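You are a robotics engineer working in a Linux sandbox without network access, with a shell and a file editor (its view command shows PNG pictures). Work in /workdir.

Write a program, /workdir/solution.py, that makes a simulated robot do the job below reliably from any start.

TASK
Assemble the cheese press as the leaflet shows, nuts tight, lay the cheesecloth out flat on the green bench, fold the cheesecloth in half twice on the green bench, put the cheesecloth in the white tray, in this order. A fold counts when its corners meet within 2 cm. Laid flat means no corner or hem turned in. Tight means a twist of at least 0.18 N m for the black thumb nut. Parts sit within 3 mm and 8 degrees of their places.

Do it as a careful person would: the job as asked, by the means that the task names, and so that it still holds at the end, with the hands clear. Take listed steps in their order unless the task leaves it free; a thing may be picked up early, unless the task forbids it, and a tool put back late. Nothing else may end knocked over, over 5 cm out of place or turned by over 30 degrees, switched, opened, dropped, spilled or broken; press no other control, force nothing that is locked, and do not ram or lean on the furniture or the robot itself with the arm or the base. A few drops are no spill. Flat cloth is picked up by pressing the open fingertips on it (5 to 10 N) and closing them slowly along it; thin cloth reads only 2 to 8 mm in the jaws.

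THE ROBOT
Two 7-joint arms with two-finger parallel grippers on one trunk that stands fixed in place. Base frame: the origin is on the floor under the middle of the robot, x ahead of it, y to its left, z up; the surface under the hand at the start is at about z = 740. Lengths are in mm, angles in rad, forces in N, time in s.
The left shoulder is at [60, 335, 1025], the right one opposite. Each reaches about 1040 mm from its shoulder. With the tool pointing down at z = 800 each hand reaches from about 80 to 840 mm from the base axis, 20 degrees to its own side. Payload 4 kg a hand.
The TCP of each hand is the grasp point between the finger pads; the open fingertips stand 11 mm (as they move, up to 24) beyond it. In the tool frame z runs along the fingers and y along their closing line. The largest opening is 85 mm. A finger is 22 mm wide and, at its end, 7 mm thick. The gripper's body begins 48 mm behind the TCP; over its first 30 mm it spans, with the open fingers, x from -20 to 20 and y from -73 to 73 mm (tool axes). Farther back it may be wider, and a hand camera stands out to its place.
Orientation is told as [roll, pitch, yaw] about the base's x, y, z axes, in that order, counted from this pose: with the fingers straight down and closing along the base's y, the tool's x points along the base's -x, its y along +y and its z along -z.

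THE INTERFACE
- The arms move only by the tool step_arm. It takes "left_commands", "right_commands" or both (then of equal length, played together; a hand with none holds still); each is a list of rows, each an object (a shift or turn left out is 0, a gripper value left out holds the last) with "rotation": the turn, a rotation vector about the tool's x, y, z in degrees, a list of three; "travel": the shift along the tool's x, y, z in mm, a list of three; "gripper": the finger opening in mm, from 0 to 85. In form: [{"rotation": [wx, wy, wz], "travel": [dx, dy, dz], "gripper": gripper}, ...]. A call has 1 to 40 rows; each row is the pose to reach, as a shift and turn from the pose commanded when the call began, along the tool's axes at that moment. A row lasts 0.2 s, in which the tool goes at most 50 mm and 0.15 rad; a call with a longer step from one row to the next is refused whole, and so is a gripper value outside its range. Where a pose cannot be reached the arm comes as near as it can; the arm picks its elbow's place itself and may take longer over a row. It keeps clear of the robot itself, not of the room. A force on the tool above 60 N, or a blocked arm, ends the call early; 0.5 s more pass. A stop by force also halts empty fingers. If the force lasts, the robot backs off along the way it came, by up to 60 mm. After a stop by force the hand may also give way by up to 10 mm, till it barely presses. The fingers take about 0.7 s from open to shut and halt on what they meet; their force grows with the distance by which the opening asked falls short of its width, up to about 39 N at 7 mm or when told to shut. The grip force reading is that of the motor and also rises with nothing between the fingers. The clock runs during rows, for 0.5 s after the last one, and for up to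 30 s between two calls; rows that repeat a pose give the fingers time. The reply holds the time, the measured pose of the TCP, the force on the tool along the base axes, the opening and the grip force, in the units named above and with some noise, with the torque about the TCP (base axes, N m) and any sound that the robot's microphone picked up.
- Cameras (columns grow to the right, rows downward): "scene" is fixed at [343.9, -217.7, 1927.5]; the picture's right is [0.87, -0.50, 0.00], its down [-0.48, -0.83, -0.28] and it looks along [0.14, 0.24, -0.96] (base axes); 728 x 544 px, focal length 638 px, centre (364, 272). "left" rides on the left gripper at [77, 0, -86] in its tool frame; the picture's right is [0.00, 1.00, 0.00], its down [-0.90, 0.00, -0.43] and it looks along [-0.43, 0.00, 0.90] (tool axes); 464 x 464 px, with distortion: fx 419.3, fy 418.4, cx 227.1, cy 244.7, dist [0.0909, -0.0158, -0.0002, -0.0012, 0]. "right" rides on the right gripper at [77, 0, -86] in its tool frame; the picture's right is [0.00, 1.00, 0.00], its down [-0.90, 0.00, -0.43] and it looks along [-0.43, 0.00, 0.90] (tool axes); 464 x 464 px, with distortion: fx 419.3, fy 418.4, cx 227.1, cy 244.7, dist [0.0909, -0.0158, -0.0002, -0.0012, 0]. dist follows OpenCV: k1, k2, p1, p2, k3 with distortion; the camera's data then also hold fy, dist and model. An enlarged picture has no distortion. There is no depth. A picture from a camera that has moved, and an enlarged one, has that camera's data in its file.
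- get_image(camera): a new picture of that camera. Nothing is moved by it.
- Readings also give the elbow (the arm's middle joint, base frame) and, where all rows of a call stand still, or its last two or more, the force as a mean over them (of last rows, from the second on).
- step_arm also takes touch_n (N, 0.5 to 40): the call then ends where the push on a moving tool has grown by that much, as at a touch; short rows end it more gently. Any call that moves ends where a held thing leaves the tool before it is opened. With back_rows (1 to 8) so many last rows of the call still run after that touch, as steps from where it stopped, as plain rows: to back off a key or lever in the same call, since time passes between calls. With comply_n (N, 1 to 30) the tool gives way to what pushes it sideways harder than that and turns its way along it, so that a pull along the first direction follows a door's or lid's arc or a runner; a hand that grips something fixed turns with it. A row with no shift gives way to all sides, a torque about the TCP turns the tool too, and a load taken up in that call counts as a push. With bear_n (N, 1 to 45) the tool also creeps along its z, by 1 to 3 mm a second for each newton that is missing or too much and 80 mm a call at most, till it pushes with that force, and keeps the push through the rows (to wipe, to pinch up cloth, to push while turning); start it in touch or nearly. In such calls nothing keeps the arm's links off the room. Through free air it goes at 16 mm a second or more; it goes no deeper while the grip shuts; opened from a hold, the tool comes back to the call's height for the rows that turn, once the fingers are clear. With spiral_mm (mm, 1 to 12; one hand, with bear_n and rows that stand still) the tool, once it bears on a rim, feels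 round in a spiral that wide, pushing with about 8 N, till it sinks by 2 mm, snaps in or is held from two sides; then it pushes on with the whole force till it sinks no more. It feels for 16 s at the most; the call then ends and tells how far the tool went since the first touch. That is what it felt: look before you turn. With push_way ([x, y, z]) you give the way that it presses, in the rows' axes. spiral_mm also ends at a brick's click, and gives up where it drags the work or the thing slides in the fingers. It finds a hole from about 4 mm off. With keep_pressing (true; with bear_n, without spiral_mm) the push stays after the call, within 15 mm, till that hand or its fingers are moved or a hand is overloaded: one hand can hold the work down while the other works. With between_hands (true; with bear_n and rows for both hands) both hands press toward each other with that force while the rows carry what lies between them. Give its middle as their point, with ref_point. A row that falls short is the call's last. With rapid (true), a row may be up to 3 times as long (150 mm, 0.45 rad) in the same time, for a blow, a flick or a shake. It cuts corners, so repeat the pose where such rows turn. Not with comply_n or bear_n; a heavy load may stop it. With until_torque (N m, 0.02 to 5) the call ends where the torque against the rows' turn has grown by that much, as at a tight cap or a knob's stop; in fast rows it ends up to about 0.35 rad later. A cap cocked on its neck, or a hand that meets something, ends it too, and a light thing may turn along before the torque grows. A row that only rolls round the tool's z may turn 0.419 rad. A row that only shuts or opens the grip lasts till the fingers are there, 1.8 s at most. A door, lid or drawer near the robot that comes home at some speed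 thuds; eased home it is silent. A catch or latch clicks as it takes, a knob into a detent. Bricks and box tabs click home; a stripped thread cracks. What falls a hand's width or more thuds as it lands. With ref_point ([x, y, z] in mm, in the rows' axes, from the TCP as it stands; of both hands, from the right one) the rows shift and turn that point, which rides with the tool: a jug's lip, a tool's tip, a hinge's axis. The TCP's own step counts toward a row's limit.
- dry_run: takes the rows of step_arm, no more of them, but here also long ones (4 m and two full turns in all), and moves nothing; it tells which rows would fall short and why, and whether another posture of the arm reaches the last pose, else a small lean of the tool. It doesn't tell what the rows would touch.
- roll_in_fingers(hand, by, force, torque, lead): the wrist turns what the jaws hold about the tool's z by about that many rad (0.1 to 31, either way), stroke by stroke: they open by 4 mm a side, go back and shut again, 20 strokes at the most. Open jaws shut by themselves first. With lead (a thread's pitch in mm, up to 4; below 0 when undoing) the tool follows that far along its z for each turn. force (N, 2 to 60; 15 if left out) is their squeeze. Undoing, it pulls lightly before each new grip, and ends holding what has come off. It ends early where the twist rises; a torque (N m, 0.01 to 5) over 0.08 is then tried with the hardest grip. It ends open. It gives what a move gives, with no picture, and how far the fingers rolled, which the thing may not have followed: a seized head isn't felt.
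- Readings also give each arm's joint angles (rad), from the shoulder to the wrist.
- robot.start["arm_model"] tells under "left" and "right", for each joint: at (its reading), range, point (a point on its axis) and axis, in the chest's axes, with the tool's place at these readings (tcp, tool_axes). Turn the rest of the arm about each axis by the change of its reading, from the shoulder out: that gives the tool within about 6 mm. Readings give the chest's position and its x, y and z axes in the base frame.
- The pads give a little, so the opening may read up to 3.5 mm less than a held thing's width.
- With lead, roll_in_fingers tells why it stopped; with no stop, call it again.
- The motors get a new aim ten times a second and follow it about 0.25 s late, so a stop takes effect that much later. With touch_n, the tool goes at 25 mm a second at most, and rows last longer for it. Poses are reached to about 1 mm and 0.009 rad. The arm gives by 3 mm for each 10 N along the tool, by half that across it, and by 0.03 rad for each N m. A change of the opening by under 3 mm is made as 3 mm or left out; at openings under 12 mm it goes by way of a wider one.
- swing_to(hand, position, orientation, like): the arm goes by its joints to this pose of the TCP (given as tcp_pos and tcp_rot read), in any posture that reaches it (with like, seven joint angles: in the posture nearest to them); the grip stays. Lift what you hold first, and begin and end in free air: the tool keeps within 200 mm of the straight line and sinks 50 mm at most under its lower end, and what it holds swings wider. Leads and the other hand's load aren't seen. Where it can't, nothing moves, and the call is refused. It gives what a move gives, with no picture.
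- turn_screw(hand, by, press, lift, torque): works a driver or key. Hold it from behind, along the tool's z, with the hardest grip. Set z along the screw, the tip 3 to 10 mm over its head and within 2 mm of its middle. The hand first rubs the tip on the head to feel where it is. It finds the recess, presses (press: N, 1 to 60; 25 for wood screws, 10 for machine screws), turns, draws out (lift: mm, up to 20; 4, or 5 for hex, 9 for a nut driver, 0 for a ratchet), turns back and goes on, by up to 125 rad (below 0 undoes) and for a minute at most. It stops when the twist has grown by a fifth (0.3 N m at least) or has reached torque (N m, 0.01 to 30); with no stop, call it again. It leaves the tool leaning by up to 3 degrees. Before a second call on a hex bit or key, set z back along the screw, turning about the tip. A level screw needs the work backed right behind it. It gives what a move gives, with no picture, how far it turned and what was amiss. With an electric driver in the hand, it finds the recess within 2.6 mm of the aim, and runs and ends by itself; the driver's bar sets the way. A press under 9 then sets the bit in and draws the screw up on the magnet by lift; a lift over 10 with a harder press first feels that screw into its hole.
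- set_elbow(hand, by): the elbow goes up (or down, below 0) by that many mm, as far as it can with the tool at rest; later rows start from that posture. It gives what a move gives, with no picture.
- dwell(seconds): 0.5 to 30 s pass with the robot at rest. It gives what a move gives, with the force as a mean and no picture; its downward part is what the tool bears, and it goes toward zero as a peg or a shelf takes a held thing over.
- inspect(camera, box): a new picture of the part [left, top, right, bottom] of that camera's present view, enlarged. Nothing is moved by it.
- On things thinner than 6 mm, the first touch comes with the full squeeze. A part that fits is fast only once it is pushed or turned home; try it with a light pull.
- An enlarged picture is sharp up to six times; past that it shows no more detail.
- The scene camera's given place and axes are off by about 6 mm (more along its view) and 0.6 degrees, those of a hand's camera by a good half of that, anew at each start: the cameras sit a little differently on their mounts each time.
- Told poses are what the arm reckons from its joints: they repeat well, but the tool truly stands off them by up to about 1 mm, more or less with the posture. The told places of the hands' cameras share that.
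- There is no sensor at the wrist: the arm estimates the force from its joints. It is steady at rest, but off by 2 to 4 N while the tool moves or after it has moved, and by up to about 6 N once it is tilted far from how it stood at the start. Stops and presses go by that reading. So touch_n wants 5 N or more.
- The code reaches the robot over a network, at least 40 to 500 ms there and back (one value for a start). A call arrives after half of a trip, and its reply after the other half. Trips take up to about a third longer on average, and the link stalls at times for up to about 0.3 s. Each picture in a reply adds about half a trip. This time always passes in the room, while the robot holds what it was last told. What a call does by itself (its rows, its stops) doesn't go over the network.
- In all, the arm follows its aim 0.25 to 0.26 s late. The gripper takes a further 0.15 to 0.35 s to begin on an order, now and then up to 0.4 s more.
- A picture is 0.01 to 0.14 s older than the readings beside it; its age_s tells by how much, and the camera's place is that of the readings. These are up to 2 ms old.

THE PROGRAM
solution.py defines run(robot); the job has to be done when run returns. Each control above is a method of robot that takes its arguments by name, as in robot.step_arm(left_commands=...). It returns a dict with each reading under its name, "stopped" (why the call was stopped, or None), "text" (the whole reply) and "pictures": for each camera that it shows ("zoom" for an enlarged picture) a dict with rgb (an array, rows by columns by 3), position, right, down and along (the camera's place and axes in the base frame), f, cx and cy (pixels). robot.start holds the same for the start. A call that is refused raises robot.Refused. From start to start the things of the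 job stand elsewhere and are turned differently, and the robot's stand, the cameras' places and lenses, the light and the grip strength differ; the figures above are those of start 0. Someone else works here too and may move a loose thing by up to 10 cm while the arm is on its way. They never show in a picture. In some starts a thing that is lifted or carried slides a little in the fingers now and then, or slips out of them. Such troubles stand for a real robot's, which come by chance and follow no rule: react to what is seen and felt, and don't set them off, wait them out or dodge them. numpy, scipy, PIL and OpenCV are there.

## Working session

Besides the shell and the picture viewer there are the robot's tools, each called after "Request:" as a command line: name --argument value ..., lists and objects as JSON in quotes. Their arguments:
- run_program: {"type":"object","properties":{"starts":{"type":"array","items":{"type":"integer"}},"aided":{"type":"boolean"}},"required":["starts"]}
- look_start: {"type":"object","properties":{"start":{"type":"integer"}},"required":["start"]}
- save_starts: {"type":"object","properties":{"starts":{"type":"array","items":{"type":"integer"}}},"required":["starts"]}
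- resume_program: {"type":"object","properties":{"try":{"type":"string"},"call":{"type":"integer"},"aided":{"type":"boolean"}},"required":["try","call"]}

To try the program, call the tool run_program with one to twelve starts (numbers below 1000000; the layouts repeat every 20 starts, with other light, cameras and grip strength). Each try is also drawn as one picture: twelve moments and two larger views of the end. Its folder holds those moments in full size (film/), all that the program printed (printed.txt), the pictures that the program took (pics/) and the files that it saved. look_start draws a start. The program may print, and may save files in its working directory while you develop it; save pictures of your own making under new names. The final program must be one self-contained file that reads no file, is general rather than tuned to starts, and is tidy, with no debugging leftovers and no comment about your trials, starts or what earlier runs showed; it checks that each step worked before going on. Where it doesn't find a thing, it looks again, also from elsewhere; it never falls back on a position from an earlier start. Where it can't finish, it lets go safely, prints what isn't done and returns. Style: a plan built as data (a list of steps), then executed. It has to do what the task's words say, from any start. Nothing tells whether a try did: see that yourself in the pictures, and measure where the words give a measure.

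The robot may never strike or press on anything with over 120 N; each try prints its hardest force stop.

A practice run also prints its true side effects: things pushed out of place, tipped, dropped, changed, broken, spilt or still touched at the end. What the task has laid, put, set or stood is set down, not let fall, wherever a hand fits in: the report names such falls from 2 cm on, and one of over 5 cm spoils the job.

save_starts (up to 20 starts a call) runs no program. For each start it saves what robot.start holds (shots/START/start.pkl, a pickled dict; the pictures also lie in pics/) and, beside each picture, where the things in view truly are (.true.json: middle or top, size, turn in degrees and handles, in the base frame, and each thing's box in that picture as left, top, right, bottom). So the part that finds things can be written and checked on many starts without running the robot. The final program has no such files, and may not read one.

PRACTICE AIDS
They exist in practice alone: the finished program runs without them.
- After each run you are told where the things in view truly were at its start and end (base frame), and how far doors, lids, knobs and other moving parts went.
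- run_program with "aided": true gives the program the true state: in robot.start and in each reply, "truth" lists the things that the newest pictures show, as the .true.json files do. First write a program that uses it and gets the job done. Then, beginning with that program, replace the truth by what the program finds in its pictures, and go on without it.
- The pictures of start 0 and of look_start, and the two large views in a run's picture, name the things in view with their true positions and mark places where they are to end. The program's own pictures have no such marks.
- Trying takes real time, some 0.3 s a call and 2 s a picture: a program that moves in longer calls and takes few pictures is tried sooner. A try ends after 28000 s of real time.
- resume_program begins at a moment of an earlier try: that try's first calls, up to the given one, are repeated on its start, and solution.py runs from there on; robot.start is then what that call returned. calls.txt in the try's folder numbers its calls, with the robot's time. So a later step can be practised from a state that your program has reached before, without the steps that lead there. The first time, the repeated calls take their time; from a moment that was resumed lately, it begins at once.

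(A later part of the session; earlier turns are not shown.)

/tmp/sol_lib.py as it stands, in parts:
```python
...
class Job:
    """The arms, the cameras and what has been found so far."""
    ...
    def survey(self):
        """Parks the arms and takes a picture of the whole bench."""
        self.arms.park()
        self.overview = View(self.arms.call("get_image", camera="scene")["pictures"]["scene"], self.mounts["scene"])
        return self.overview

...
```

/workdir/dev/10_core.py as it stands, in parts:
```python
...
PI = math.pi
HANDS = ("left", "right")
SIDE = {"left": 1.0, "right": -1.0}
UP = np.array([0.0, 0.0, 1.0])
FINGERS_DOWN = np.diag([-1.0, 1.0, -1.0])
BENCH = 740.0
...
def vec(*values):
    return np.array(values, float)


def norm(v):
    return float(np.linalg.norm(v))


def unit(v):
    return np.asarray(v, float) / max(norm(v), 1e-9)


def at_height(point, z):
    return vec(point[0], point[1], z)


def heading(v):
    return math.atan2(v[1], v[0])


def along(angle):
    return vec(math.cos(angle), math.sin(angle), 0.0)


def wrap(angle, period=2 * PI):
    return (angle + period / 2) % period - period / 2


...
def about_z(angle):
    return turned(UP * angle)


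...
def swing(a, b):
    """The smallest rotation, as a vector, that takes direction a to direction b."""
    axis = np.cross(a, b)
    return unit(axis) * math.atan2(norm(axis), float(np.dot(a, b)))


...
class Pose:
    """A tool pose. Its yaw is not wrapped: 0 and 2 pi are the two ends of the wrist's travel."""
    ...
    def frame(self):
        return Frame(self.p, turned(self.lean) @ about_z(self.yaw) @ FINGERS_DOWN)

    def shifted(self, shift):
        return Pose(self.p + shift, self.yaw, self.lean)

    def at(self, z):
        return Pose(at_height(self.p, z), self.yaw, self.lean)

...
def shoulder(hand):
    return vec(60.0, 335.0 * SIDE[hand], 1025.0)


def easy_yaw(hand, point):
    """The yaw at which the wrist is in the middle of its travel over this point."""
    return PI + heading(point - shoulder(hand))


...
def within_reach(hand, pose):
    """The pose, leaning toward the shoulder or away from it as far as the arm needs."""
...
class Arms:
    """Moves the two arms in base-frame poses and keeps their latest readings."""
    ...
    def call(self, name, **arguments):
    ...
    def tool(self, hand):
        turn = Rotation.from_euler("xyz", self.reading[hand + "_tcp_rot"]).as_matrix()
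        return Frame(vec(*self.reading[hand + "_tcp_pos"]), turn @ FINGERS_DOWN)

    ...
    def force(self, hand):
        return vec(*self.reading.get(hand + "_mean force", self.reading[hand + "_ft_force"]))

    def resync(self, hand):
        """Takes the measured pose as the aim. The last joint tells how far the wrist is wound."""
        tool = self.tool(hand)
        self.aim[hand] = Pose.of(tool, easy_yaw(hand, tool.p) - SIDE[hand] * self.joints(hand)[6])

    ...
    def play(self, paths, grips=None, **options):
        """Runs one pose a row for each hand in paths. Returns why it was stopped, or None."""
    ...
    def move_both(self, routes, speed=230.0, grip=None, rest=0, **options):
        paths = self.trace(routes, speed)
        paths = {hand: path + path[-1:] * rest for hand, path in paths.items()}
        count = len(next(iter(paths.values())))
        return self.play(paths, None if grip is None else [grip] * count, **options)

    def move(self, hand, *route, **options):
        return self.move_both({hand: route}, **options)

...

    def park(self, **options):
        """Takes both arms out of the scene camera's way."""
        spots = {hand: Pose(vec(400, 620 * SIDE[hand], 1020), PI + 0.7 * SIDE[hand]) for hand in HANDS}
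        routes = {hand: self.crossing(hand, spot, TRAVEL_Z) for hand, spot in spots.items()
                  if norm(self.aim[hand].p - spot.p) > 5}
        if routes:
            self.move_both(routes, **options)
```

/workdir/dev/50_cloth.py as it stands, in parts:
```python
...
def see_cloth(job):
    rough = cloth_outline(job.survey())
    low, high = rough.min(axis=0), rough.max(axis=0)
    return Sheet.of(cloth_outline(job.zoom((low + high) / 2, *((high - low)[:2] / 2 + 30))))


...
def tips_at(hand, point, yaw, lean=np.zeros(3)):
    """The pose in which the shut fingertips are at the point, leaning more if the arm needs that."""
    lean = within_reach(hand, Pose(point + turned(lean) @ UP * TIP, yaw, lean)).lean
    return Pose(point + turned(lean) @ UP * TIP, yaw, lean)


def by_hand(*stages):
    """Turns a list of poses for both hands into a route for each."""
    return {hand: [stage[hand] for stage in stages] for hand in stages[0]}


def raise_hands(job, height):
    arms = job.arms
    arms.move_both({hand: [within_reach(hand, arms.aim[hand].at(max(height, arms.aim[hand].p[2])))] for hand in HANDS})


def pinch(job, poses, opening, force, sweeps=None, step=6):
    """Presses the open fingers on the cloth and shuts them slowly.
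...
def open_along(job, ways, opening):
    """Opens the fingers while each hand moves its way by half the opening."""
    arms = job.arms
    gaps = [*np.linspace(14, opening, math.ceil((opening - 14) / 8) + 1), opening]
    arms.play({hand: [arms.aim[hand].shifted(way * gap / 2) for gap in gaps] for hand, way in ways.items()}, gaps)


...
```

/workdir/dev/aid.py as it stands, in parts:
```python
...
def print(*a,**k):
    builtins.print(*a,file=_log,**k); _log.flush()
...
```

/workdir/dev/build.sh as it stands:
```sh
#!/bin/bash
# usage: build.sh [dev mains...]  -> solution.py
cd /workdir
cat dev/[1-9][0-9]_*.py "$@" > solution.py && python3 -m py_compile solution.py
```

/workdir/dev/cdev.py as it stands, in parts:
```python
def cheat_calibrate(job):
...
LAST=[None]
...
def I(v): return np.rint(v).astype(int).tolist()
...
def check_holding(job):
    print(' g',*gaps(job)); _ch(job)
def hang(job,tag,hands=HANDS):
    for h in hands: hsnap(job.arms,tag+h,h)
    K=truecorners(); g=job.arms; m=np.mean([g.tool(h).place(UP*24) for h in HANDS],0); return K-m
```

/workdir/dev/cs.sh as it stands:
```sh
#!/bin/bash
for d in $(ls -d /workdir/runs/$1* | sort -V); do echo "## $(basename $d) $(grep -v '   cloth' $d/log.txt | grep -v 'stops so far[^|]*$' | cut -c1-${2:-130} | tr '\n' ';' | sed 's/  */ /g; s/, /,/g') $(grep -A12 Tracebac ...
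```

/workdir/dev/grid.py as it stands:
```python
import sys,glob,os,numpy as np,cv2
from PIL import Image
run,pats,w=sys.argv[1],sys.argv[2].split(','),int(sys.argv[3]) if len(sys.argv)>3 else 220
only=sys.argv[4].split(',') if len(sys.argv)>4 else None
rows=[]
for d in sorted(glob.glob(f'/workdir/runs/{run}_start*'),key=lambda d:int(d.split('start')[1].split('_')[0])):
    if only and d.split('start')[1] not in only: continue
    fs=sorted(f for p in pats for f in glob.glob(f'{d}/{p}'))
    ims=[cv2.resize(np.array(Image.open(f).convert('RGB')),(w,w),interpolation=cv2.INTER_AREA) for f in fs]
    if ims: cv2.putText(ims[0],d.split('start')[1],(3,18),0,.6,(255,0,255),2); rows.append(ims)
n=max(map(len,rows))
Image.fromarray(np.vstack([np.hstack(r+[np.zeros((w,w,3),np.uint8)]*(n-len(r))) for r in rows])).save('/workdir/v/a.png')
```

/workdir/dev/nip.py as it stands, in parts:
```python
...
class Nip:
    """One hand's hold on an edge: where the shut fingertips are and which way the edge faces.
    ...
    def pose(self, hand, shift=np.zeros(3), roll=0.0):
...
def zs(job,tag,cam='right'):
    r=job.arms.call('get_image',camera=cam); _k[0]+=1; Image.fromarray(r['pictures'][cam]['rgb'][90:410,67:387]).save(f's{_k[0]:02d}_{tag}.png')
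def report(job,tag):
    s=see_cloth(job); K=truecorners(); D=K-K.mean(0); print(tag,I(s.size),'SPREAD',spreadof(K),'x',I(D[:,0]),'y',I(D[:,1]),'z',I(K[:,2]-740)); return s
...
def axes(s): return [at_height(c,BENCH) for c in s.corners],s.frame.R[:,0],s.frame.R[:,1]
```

```bash
cd /workdir; dev/cs.sh 032 100; python3 dev/grid.py 032 's0[3-9]*,s1*' 210
```

```text
## 032_start35 V F E1; g 4.9 3.2; g 2.0 2.0;flat [-160,145,-147,-149]; q [-1.2,0.5,-0.8,1.5,0.3,1.3,-0.3] [-1.4,0.6,-1.1,1.5,0.5,1.4,-0.5]; g 4.9 3.2; g 2.0 2.0;F1 [160,315] miss [3,4,10] [13,-6,15]; g 4.1 3.2; g 3.5 3.2; #58 step_arm: right hand out of reach,approached as far as the arm can: row 22 (row 22: joint 1 a; q [-1.27,0.5,-0.89,1.49,0.39,1.34,-0.34] [-3.06,-0.78,-1.56,1.51,-0.79,1.62,0.77];F2 [159,157] SPREAD 26 x [-1,-3,-8,11] y [8,-2,6,-12] z [17,4,1,20]; g 11.3 3.5; g 11.3 2.9; #70 step_arm: left hand out of reach,approached as far as the arm can: row 25 (row 25: joint 1 at; q [-3.06,-0.83,-1.51,1.51,-0.83,1.65,0.8] [-1.2,0.45,-0.75,1.49,0.32,1.32,-0.28];TRAY [166,136] SPREAD 48 x [0,9,8,-18] y [10,11,9,-29] z [44,32,1,35]; 
## 032_start55 V F E3; g 2.0 2.0; g 2.0 2.0;flat [-161,140,-129,-158]; q [-1.2,0.5,-0.8,1.5,0.3,1.3,-0.3] [-1.3,0.6,-1.1,1.5,0.5,1.4,-0.4]; g 5.2 6.0; g 2.0 2.0;F1 [156,317] miss [-2,-7,9] [6,-5,17]; g 6.8 2.4; g 2.4 2.4; #58 step_arm: right hand out of reach,approached as far as the arm can: row 22 (row 22: joint 1 a; q [-1.27,0.5,-0.9,1.49,0.4,1.35,-0.35] [-3.06,-0.84,-1.47,1.53,-0.85,1.66,0.83];F2 [164,161] SPREAD 37 x [0,0,0,0] y [22,-14,-8,0] z [12,2,1,18]; g 7.6 0.0;TROUBLE the right hand does not hold the cloth; 
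## 032_start75 V F E3top; g 4.0 2.0; g 1.6 2.0;flat [-159,145,-143,-147]; q [-1.2,0.5,-0.8,1.5,0.3,1.3,-0.3] [-1.4,0.6,-1.1,1.5,0.5,1.4,-0.5]; g 2.0 2.0; g 2.0 2.0;F1 [157,312] miss [0,10,9] [62,-5,6]; g 8.8 3.6; g 8.4 3.2; #58 step_arm: right hand out of reach,approached as far as the arm can: row 22 (row 22: joint 1 a; q [-1.3,0.5,-0.94,1.49,0.42,1.35,-0.37] [-3.06,-0.81,-1.54,1.51,-0.81,1.64,0.78];F2 [159,151] SPREAD 19 x [-4,-2,-7,12] y [6,-6,0,1] z [11,2,1,12]; g 4.0 6.8; g 2.0 2.8; g 2.0 2.8; #73 step_arm: left hand out of reach,approached as far as the arm can: row 22 (row 22: joint 1 at; q [-3.06,-0.76,-1.6,1.52,-0.76,1.58,0.75] [-1.16,0.43,-0.7,1.49,0.3,1.32,-0.26];TRAY [163,162] SPREAD 35 x [-5,1,-5,8] y [15,-17,-14,17] z [6,6,5,32]; 
## 032_start95 V F E1; g 1.6 1.9; g 1.6 1.9;flat [-161,145,-144,-158]; q [-1.2,0.5,-0.8,1.5,0.3,1.3,-0.3] [-1.3,0.6,-1.1,1.5,0.5,1.4,-0.4]; g 1.9 8.1; g 1.9 8.1;F1 [155,314] miss [-10,-5,4] [0,-5,13]; g 1.6 4.3; g 1.6 4.1; #58 step_arm: right hand out of reach,approached as far as the arm can: row 22 (row 22: joint 1 a; q [-1.25,0.5,-0.87,1.48,0.39,1.34,-0.34] [-3.06,-0.8,-1.54,1.52,-0.8,1.63,0.78];F2 [163,157] SPREAD 38 x [-4,-8,-4,16] y [18,-2,-2,-14] z [11,4,1,18]; g 3.5 5.1; g 3.2 2.4;TRAY [170,157] SPREAD 36 x [8,-14,-14,20] y [19,-4,-3,-11] z [14,18,5,24]; 
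## 032_start115 V H E1; g 1.9 1.9; g 1.9 1.9;flat [-160,146,-130,-135]; q [-1.2,0.5,-0.8,1.5,0.3,1.3,-0.3] [-1.4,0.6,-1.1,1.5,0.5,1.4,-0.5]; g 5.3 5.3; g 1.9 1.9; g 1.9 1.9; #30 step_arm: right hand out of reach,approached as far as the arm can: row 4 (row 4: joint 6 at ; q [0.03,1.08,-0.85,0.67,0.42,2.05,0.98] [0.26,1.1,-0.38,0.51,0.08,2.06,1.06];F1 [156,321] miss [0,-17,0] [3,-8,1]; g 6.7 10.1; g 4.8 10.1;F2 [158,149] SPREAD 36 x [-11,7,4,1] y [-16,12,18,-14] z [15,2,1,15]; g 2.9 4.3; g 2.4 4.1;TRAY [162,133] SPREAD 97 x [-44,34,26,-17] y [-28,29,20,-20] z [15,1,1,30]; 
## 032_start135 V H E3; g 2.4 2.4; g 2.0 2.4;flat [-160,144,-126,-145]; q [-1.2,0.4,-0.8,1.5,0.3,1.3,-0.3] [-1.2,0.5,-0.8,1.5,0.3,1.3,-0.3]; g 4.4 3.2; g 2.0 2.0; g 2.0 2.0; #32 step_arm: right hand out of reach,approached as far as the arm can: row 4 (row 4: joint 6 at ; q [0.05,1.07,-0.78,0.66,0.38,2.05,1.01] [0.27,1.08,-0.37,0.52,0.06,2.06,1.05];F1 [155,311] miss [-9,-9,-10] [8,-2,-1]; g 3.6 3.6; g 3.6 3.2;F2 [160,149] SPREAD 30 x [-5,2,-12,15] y [-4,2,-4,8] z [10,1,1,7]; g 6.0 3.6; g 4.4 3.2; g 4.4 3.2;TRAY [162,148] SPREAD 146 x [-23,53,-26,-4] y [28,-93,30,35] z [16,4,5,6]; 
## 032_start155 V H E3top; g 3.1 2.1; g 2.3 2.1;flat [-160,147,-143,-150]; q [-1.2,0.4,-0.7,1.5,0.3,1.3,-0.3] [-1.4,0.6,-1.1,1.5,0.5,1.4,-0.5]; g 4.4 4.4; g 2.1 2.1; g 2.1 2.1; #30 step_arm: right hand out of reach,approached as far as the arm can: row 4 (row 4: joint 6 at ; q [0.05,1.07,-0.78,0.66,0.39,2.05,1.0] [0.28,1.08,-0.32,0.53,0.03,2.05,1.07];F1 [156,323] miss [0,-11,-1] [2,-12,1]; g 4.0 9.2; g 3.6 9.2;F2 [163,157] SPREAD 12 x [-4,5,3,-4] y [-4,-6,6,2] z [11,1,1,14]; g 2.1 3.6; g 2.1 3.1; g 2.1 3.1;TRAY [139,152] SPREAD 124 x [-8,-35,-35,79] y [72,-32,-23,-16] z [21,6,5,7]; 
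```

View /workdir/v/a.png

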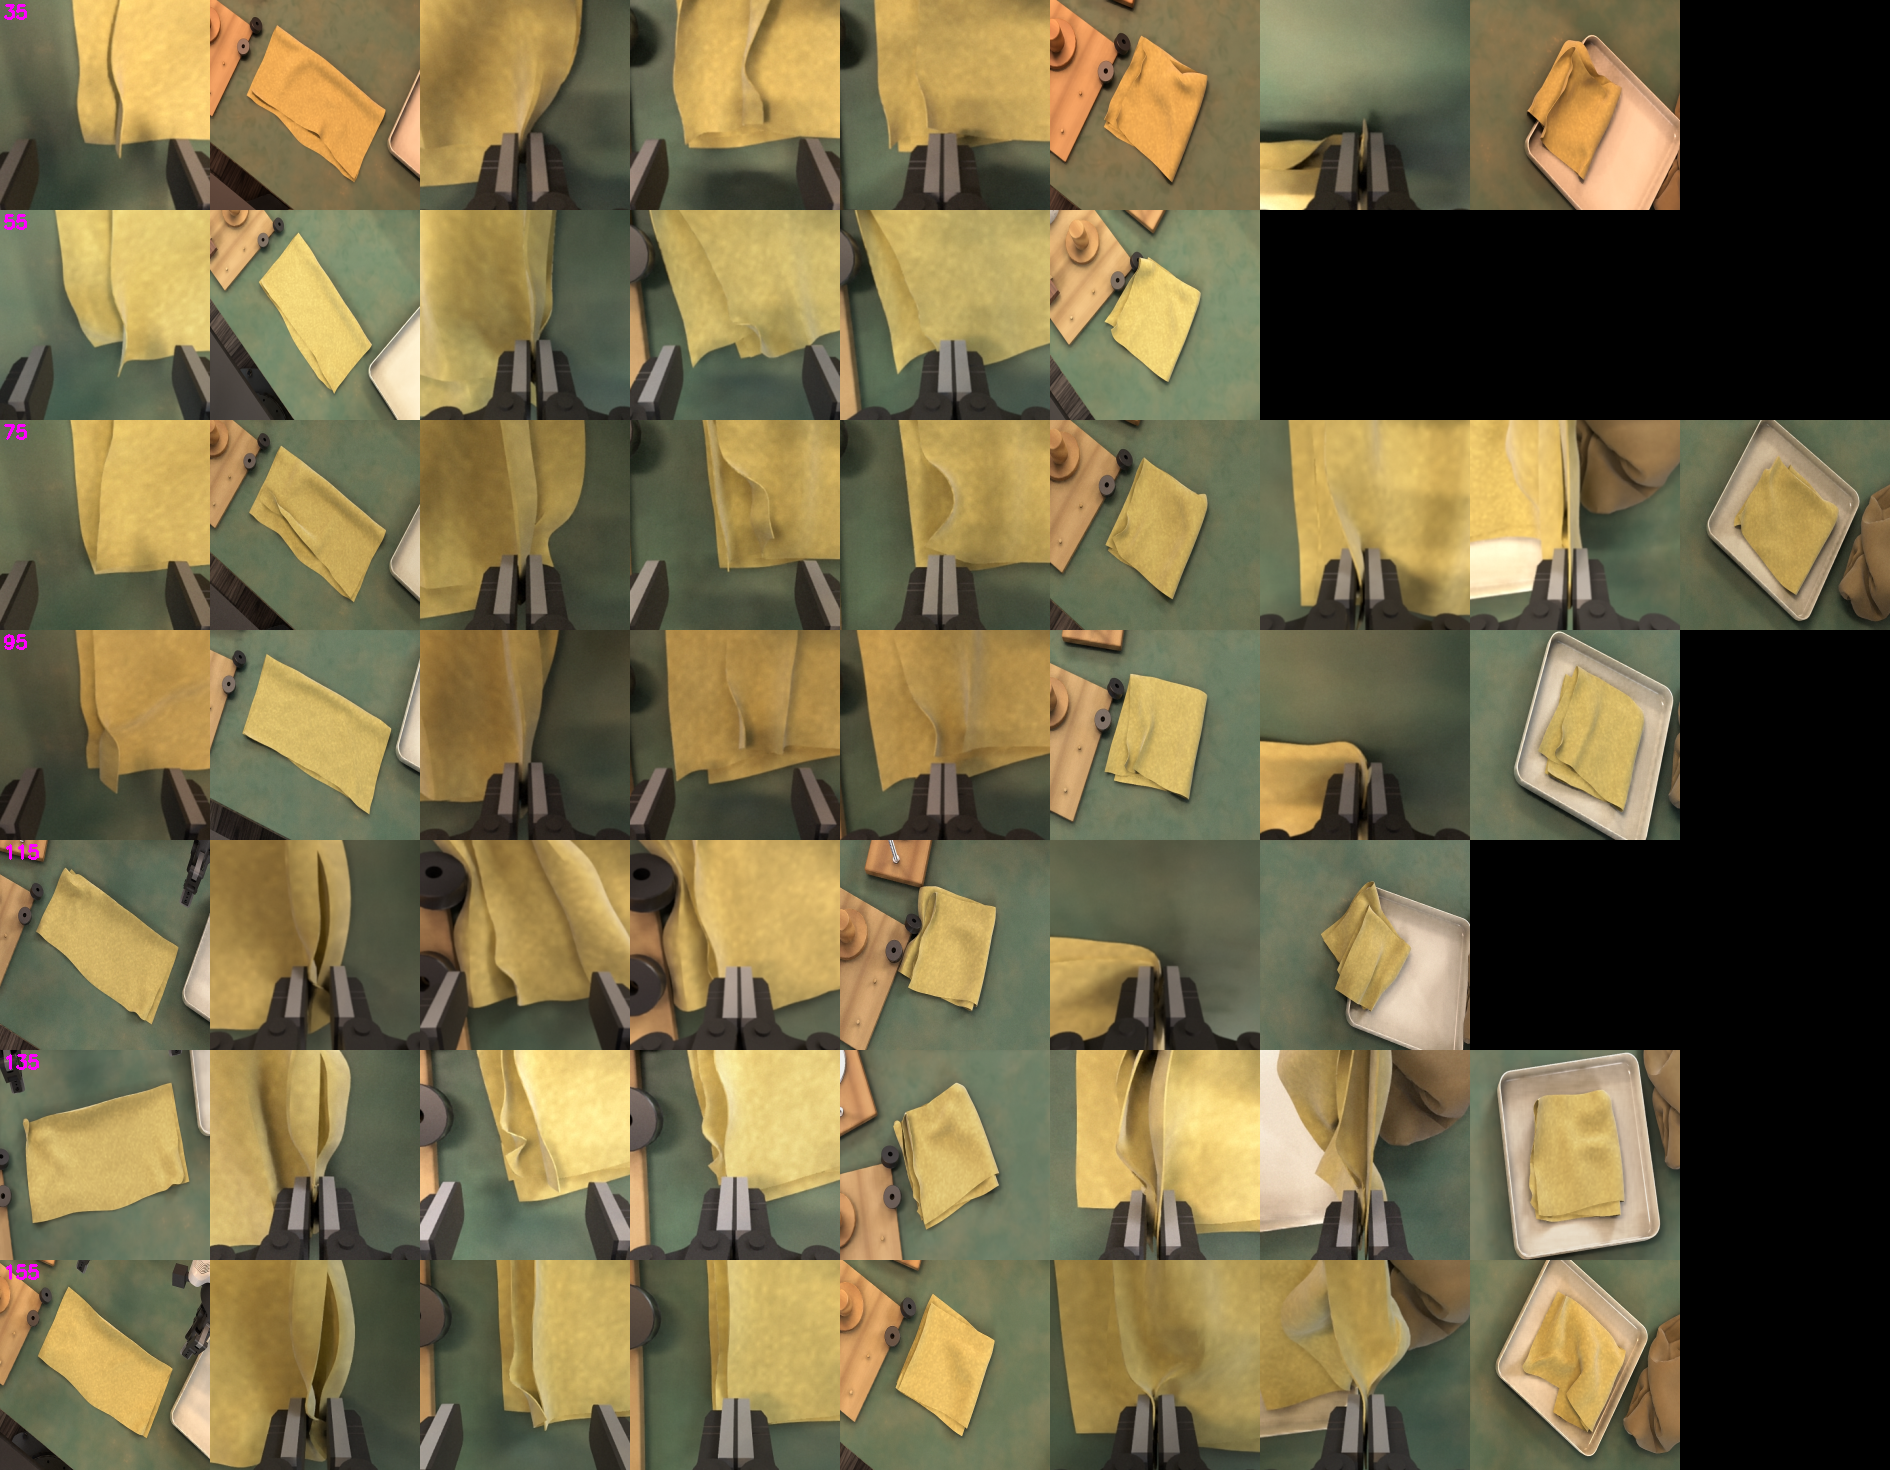

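```bash
cd /workdir; grep -n "inspect" runs/032_start155/calls.txt; python3 - <<'E'
p='/workdir/dev/10_core.py'; s=open(p).read()
s=s.replace('''    def park(self, **options):''','''    def swing(self, hand, pose):
        """Goes to the pose by the joints, through free air, and ends with the elbow a little outward."""
        bearing = SIDE[hand] * heading(pose.p - shoulder(hand))
        twist = SIDE[hand] * (pose.yaw - easy_yaw(hand, pose.p))
        turn = Rotation.from_matrix(pose.frame.R @ FINGERS_DOWN).as_euler("xyz")
        self.call("swing_to", hand=hand, position=pose.p.tolist(), orientation=turn.tolist(),
                  like=[-bearing - 0.5, 0.6, -0.7, 1.4, 0.35, 1.3, -twist - 0.3])
        self.resync(hand)

    def park(self, **options):''')
open(p,'w').write(s)
E
cat >> dev/nip.py <<'E'

def _park(self,**o):
    spots={h:Pose(vec(400,620*SIDE[h],1020),PI+.7*SIDE[h]) for h in HANDS}
    far=[h for h in HANDS if norm(self.aim[h].p-spots[h].p)>8]
    low=[h for h in far if self.aim[h].p[2]<930]
    if low: self.move_both({h:[within_reach(h,self.aim[h].at(940))] for h in low})
    for h in sorted(far,key=lambda h:self.aim[h].p[0]): self.swing(h,spots[h])
Arms.park=_park
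def elbows_out(job): pass
def scoop(job, nips, opening, force=7, outside=4, high=940, tip=0.0):
    arms=job.arms
    poses={h:n.pose(h,along(n.out)*(outside-opening/2),-tip) for h,n in nips.items()}
    apart=unit(at_height(poses['left'].p-poses['right'].p,0))
    for h in sorted(HANDS,key=lambda h:-poses[h].p[0]):
        if norm((arms.aim[h].p-poses[h].p)[:2])>200: arms.swing(h,within_reach(h,poses[h].shifted(apart*SIDE[h]*30).at(940)))
    arms.move_both({h:[p.at(850)] for h,p in poses.items()},grip=opening)
    pinch(job,poses,opening,force,{h:-along(n.out) for h,n in nips.items()})
    check_holding(job)
    return {h:Nip(n.point+along(n.out)*(outside-opening),n.out,n.camera,n.splay) for h,n in nips.items()}
def variant():
    f='/workdir/dev/counter'; v=int(open(f).read()); open(f,'w').write(str(v+1)); return v
def scene_ok(job):
    job.mounts['scene']=np.zeros(6)
E
cat > dev/main_r2.py <<'E'
def true_sheet(job):
    """Camera corrected with the true bottom corner."""
    s=see_cloth(job); return s
def run(robot):
    job=Job(robot); g=job.arms; v=variant()
    tr,op,tip=[('E1',50,.07),('E3',50,.07),('E2',50,.07),('E1',70,.05)][v]
    print('V',tr,op,tip)
    job.survey(); g.robot.start['truth']=LAST[0]['truth']; tray=cheat_calibrate(job)
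    try:
        s=report(job,'F2')
        C,X,Y=axes(s); ty=wrap(tray.yaw,PI/2)+PI/2; t=along(ty)
        if v==0:
            c=at_height(s.frame.p,BENCH); g.swing('right',tips_at('right',c+UP*150,PI))
            for p in (c,c-Y*120):
                g.move('right',tips_at('right',p+UP*40,PI),tips_at('right',p+UP*6,PI),grip=0)
                for F in (4,10):
                    g.play({'right':[g.aim['right']]*10},bear_n=F); print(' z',F,g.tool('right').p[2].round(2),g.force('right'))
                g.move('right',tips_at('right',p+UP*40,PI))
            g.park()
        if tr=='E1':
            o=s.frame.yaw-PI/2; N={'left':Nip(C[3]+X*20,o,1,-.28),'right':Nip(C[0]-X*20,o,1,.2)}
        elif tr=='E3':
            o=s.frame.yaw+PI/2; N={'left':Nip(C[2]+X*18,o,-1,-.2),'right':Nip(C[1]-X*20,o,-1,.28)}
        else:
            o=s.frame.yaw; N={'left':Nip(C[1]-Y*20,o,-1,-.28),'right':Nip(C[0]+Y*20,o,-1,.2)}
        held=scoop(job,N,op,9,5,tip=tip); zs(job,'t')
        mid=(held['left'].point+held['right'].point)/2
        def st(m,turn,z): return {h:Nip(at_height(m,z)+about_z(turn)@(n.point-mid),o+turn,n.camera,n.splay).pose(h) for h,n in held.items()}
        turn=wrap(ty-o,PI) if tr!='E2' else ty-o
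        g.move_both(by_hand(st(mid,0,775)),speed=80); zs(job,'t')
        g.move_both(by_hand(st(mid-along(o)*60,0,925)),speed=110); check_holding(job)
        K=hang(job,'h',['right']); print('H',I(K[:,0]),I(K[:,1]),I(K[:,2]))
        if tr=='E1': t=-t
        g.move_both(by_hand(st(tray.p-t*95,turn,925)),speed=130,rest=2); check_holding(job)
        g.move_both(by_hand(st(tray.p-t*95,turn,885-op/2),st(tray.p+t*0,turn,785),st(tray.p+t*(90-op),turn,754)),speed=100,rest=1)
        open_along(job,dict.fromkeys(HANDS,t),40)
        raise_hands(job,850)
        report(job,'TRAY')
    except Trouble as t:
        print('TROUBLE',t); g.move_both({h:[g.aim[h]]*3 for h in HANDS},grip=40); job.survey()
E
echo 0 > dev/counter; dev/build.sh dev/aid.py dev/cdev.py dev/nip.py dev/main_r2.py
```

```text
5:5 8.8 s inspect
19:19 40.7 s inspect
32:32 75.4 s inspect
51:51 107.2 s inspect
67:67 144.7 s inspect
```

```bash
cd /workdir; ls dev; cat dev/counter; cat dev/nip.py; cat dev/main_r2.py; cat dev/cdev.py
```

```text
10_core.py
20_vision.py
25_models.py
30_parts.py
35_job.py
40_press.py
50_cloth.py
80_exec.py
aid.py
base0.py
build.sh
cdev.py
cl.py
cl2.py
counter
cs.sh
dims.py
grid.py
main_c1.py
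main_c10.py
main_c11.py
main_c12.py
main_c13.py
main_c14.py
main_c15.py
main_c16.py
main_c2.py
main_c3.py
main_c4.py
main_c5.py
main_c6.py
main_c7.py
main_c8.py
main_c9.py
main_data.py
main_p1.py
main_p2.py
main_p3.py
main_p4.py
main_p5.py
main_p6.py
main_r1.py
main_r2.py
nip.py
show.py
sum.sh
tools.py
trace.py
0

@dataclass
class Nip:
    """One hand's hold on an edge: where the shut fingertips are and which way the edge faces.

    camera is +1 or -1 for the way along the edge that the camera is on; splay leans the wrist that same way.
    """
    point: np.ndarray
    out: float
    camera: float
    splay: float = 0.0

    def pose(self, hand, shift=np.zeros(3), roll=0.0):
        ridge = along(self.out + self.camera * PI / 2)
        yaw = nearest_yaw(heading(ridge) + PI, easy_yaw(hand, self.point))
        turn = (turned(np.cross(UP, -along(self.out)) * roll) @ turned(np.cross(UP, ridge) * self.splay)
                @ about_z(yaw) @ FINGERS_DOWN)
        level = Pose.of(Frame(self.point, turn), yaw)
        return tips_at(hand, self.point + shift, level.yaw, level.lean)


def scoop(job, nips, opening, force=7, outside=4, high=940):
    """nips: at the edge. Returns nips at the shut fingertips."""
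    arms=job.arms
    poses={h:n.pose(h,along(n.out)*(outside-opening/2)) for h,n in nips.items()}
    apart=unit(at_height(poses['left'].p-poses['right'].p,0))
    arms.move_both({h:[within_reach(h,p.shifted(apart*SIDE[h]*50).at(high)),p.at(850)] for h,p in poses.items()},grip=opening)
    pinch(job,poses,opening,force,{h:-along(n.out) for h,n in nips.items()})
    check_holding(job)
    return {h:Nip(n.point+along(n.out)*(outside-opening),n.out,n.camera,n.splay) for h,n in nips.items()}

def carry_over(job,held,ends,roll,height):
    arms=job.arms
    def stage(share,z,r):
        return {h:Nip(n.point+(ends[h].point-n.point)*share,n.out+(ends[h].out-n.out)*share,n.camera,n.splay+(ends[h].splay-n.splay)*share).pose(h,UP*z,roll*r) for h,n in held.items()}
    D=np.mean([norm(ends[h].point-held[h].point) for h in HANDS])
    arms.move_both(by_hand(stage(.04,18,0),stage(.42,.42*D,.4),stage(.58,.42*D,.6),stage(.88,height+.12*D,1)),speed=110)
    check_holding(job)
    arms.move_both(by_hand(stage(1,height,1)),speed=60,rest=1)

def let_fall_out(job,ends,roll,opening,wipe,tag,cam):
    arms=job.arms
    zs(job,tag,cam)
    ways={h:-along(n.out) for h,n in ends.items()}
    open_along(job,{h:w+UP*math.sin(roll) for h,w in ways.items()},opening)
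    zs(job,tag,cam)
    arms.move_both({h:[arms.aim[h].shifted(ways[h]*wipe)] for h in HANDS},speed=70)
    zs(job,tag,cam)
    arms.move_both({h:[within_reach(h,arms.aim[h].shifted(ways[h]*10+UP*40))] for h in HANDS},speed=100)

def zs(job,tag,cam='right'):
    r=job.arms.call('get_image',camera=cam); _k[0]+=1; Image.fromarray(r['pictures'][cam]['rgb'][90:410,67:387]).save(f's{_k[0]:02d}_{tag}.png')
def report(job,tag):
    s=see_cloth(job); K=truecorners(); D=K-K.mean(0); print(tag,I(s.size),'SPREAD',spreadof(K),'x',I(D[:,0]),'y',I(D[:,1]),'z',I(K[:,2]-740)); return s
def Q(job): print(' q',*[job.arms.joints(h).round(1).tolist() for h in HANDS])

def wipe_out(job,ends,opening,forward,tag,cam='right'):
    arms=job.arms
    ways={h:-along(n.out) for h,n in ends.items()}
    open_along(job,ways,opening); zs(job,tag,cam)
    arms.move_both({h:[arms.aim[h].shifted(ways[h]*forward)] for h in HANDS},speed=50)
    arms.play({h:[arms.aim[h]]*4 for h in HANDS},bear_n=5)
    arms.move_both({h:[within_reach(h,arms.aim[h].shifted(UP*30))] for h in HANDS},speed=100); zs(job,tag,cam)
def crimp(job,ends,tip,tag,cam='right',wide=32,narrow=20):
    arms=job.arms
    P={h:n.pose(h,-along(n.out)*(tip-wide/2-5)) for h,n in ends.items()}
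    arms.move_both({h:[p.shifted(UP*z) for z in(30,10,4)] for h,p in P.items()},grip=wide,speed=80)
    arms.play({h:[arms.aim[h]]*4 for h in HANDS},bear_n=7)
    G=[*np.arange(wide-4,narrow-1,-4.),narrow,narrow]
    arms.play({h:[arms.aim[h]]*len(G) for h in HANDS},G,bear_n=7); zs(job,tag,cam)
    arms.move_both({h:[within_reach(h,arms.aim[h].shifted(UP*30))] for h in HANDS},speed=60); zs(job,tag,cam)
def fix_posture(job):
    g=job.arms
    for h in HANDS:
        q=g.joints(h)
        if q[1]<-0.2 or abs(q[0])>1.6:
            print(' posture',h,q.round(1).tolist()); r=g.reading
            g.call('swing_to',hand=h,position=r[h+'_tcp_pos'],orientation=r[h+'_tcp_rot'],like=[-.6*SIDE[h],.3,0,1.4,0,1.4,0]); g.resync(h)

def elbows_out(job):
    g=job.arms
    for h in HANDS:
        q=g.joints(h)
        if q[1]<0.1 or abs(q[2]+.8)>.35:
            r=g.reading
            g.call('swing_to',hand=h,position=r[h+'_tcp_pos'],orientation=r[h+'_tcp_rot'],like=[-1.25,.5,-.8,1.5,.35,1.3,-.3]); g.resync(h)
def release(job,ends,opening=56):
    arms=job.arms; ways={h:-along(n.out) for h,n in ends.items()}
    open_along(job,ways,opening)
    arms.move_both({h:[within_reach(h,arms.aim[h].shifted(UP*32))] for h in HANDS},speed=100)
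def pat(job,edges):
    """edges: nips at the edge, out = the way they were carried from."""
    arms=job.arms
    def st(s,z): return {h:n.pose(h,-along(n.out)*s+UP*(z+11*abs(math.sin(n.splay)))) for h,n in edges.items()}
    arms.move_both(by_hand(st(-40,40)),grip=0,rest=3)
    arms.move_both(by_hand(st(-40,12),st(-14,11),st(-6,7)),speed=70)
    arms.play({h:[arms.aim[h]]*4 for h in HANDS},bear_n=5)
    arms.move_both({h:[within_reach(h,arms.aim[h].shifted(UP*36))] for h in HANDS},speed=100)
def moved(nips,s,lat=0): 
    apart=unit(nips['left'].point-nips['right'].point)
    return {h:Nip(n.point+along(n.out)*s-apart*SIDE[h]*lat,n.out,n.camera,n.splay) for h,n in nips.items()}
def axes(s): return [at_height(c,BENCH) for c in s.corners],s.frame.R[:,0],s.frame.R[:,1]

def _park(self,**o):
    spots={h:Pose(vec(400,620*SIDE[h],1020),PI+.7*SIDE[h]) for h in HANDS}
    far=[h for h in HANDS if norm(self.aim[h].p-spots[h].p)>8]
    low=[h for h in far if self.aim[h].p[2]<930]
    if low: self.move_both({h:[within_reach(h,self.aim[h].at(940))] for h in low})
    for h in sorted(far,key=lambda h:self.aim[h].p[0]): self.swing(h,spots[h])
Arms.park=_park
def elbows_out(job): pass
def scoop(job, nips, opening, force=7, outside=4, high=940, tip=0.0):
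    arms=job.arms
    poses={h:n.pose(h,along(n.out)*(outside-opening/2),-tip) for h,n in nips.items()}
    apart=unit(at_height(poses['left'].p-poses['right'].p,0))
    for h in sorted(HANDS,key=lambda h:-poses[h].p[0]):
        if norm((arms.aim[h].p-poses[h].p)[:2])>200: arms.swing(h,within_reach(h,poses[h].shifted(apart*SIDE[h]*30).at(940)))
    arms.move_both({h:[p.at(850)] for h,p in poses.items()},grip=opening)
    pinch(job,poses,opening,force,{h:-along(n.out) for h,n in nips.items()})
    check_holding(job)
    return {h:Nip(n.point+along(n.out)*(outside-opening),n.out,n.camera,n.splay) for h,n in nips.items()}
def variant():
    f='/workdir/dev/counter'; v=int(open(f).read()); open(f,'w').write(str(v+1)); return v
def scene_ok(job):
    job.mounts['scene']=np.zeros(6)
def true_sheet(job):
    """Camera corrected with the true bottom corner."""
    s=see_cloth(job); return s
def run(robot):
    job=Job(robot); g=job.arms; v=variant()
    tr,op,tip=[('E1',50,.07),('E3',50,.07),('E2',50,.07),('E1',70,.05)][v]
    print('V',tr,op,tip)
    job.survey(); g.robot.start['truth']=LAST[0]['truth']; tray=cheat_calibrate(job)
    try:
        s=report(job,'F2')
        C,X,Y=axes(s); ty=wrap(tray.yaw,PI/2)+PI/2; t=along(ty)
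        if v==0:
            c=at_height(s.frame.p,BENCH); g.swing('right',tips_at('right',c+UP*150,PI))
            for p in (c,c-Y*120):
                g.move('right',tips_at('right',p+UP*40,PI),tips_at('right',p+UP*6,PI),grip=0)
                for F in (4,10):
                    g.play({'right':[g.aim['right']]*10},bear_n=F); print(' z',F,g.tool('right').p[2].round(2),g.force('right'))
                g.move('right',tips_at('right',p+UP*40,PI))
            g.park()
        if tr=='E1':
            o=s.frame.yaw-PI/2; N={'left':Nip(C[3]+X*20,o,1,-.28),'right':Nip(C[0]-X*20,o,1,.2)}
        elif tr=='E3':
            o=s.frame.yaw+PI/2; N={'left':Nip(C[2]+X*18,o,-1,-.2),'right':Nip(C[1]-X*20,o,-1,.28)}
        else:
            o=s.frame.yaw; N={'left':Nip(C[1]-Y*20,o,-1,-.28),'right':Nip(C[0]+Y*20,o,-1,.2)}
        held=scoop(job,N,op,9,5,tip=tip); zs(job,'t')
        mid=(held['left'].point+held['right'].point)/2
        def st(m,turn,z): return {h:Nip(at_height(m,z)+about_z(turn)@(n.point-mid),o+turn,n.camera,n.splay).pose(h) for h,n in held.items()}
        turn=wrap(ty-o,PI) if tr!='E2' else ty-o
        g.move_both(by_hand(st(mid,0,775)),speed=80); zs(job,'t')
        g.move_both(by_hand(st(mid-along(o)*60,0,925)),speed=110); check_holding(job)
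        K=hang(job,'h',['right']); print('H',I(K[:,0]),I(K[:,1]),I(K[:,2]))
        if tr=='E1': t=-t
        g.move_both(by_hand(st(tray.p-t*95,turn,925)),speed=130,rest=2); check_holding(job)
        g.move_both(by_hand(st(tray.p-t*95,turn,885-op/2),st(tray.p+t*0,turn,785),st(tray.p+t*(90-op),turn,754)),speed=100,rest=1)
        open_along(job,dict.fromkeys(HANDS,t),40)
        raise_hands(job,850)
        report(job,'TRAY')
    except Trouble as t:
        print('TROUBLE',t); g.move_both({h:[g.aim[h]]*3 for h in HANDS},grip=40); job.survey()
def cheat_calibrate(job):
    T=job.arms.reading
    v=job.survey(); T=job.arms.reading if 'truth' in job.arms.reading else job.arms.robot.start
    for kind,name,pts in((BASE,'cheese press base',[vec(x,0,23) for x in(-72,72)]),(TRAY,'white tray',[vec(x,0,30) for x in(-110,110)])):
        t=thing(job.arms.robot.start,name)[0]; seen=find_from_afar(v,kind,vec(*t['centre']),60)[0]
        true=Frame(at_height(t['centre'],BENCH),about_z(nearest_yaw(math.radians(t['yaw']),seen.yaw,kind.period)))
        job.scene.remount(np.zeros(6)); px=[job.scene.pixels(seen.place(p)) for p in pts]
        for p,u in zip(pts,px):
            job.scene.remount(job.mounts['scene']); job.add_landmark(job.scene.on_level(u,true.place(p)[2]),true.place(p))
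        v.remount(np.zeros(6))
    return true
LAST=[None]
_call2=Arms.call
def _keepreply(self,name,**k):
    r=_call2(self,name,**k)
    if r.get('pictures') and 'truth' in r: LAST[0]=r
    return r
Arms.call=_keepreply
_zoom=Job.zoom
def _z(self,*a):
    v=_zoom(self,*a); _k[0]+=1; Image.fromarray(v.rgb).save(f's{_k[0]:02d}_z.png'); return v
Job.zoom=_z
def truecorners():
    c=thing(LAST[0],'cheesecloth'); return np.array(c[0]['own_corners']) if c else np.zeros((4,3))
def spreadof(K): return round(max(norm((a-b)[:2]) for a in K for b in K))
def I(v): return np.rint(v).astype(int).tolist()
def gaps(job): return [job.arms.gap(h) for h in HANDS]
_ch=check_holding
def check_holding(job):
    print(' g',*gaps(job)); _ch(job)
def hang(job,tag,hands=HANDS):
    for h in hands: hsnap(job.arms,tag+h,h)
    K=truecorners(); g=job.arms; m=np.mean([g.tool(h).place(UP*24) for h in HANDS],0); return K-m
```

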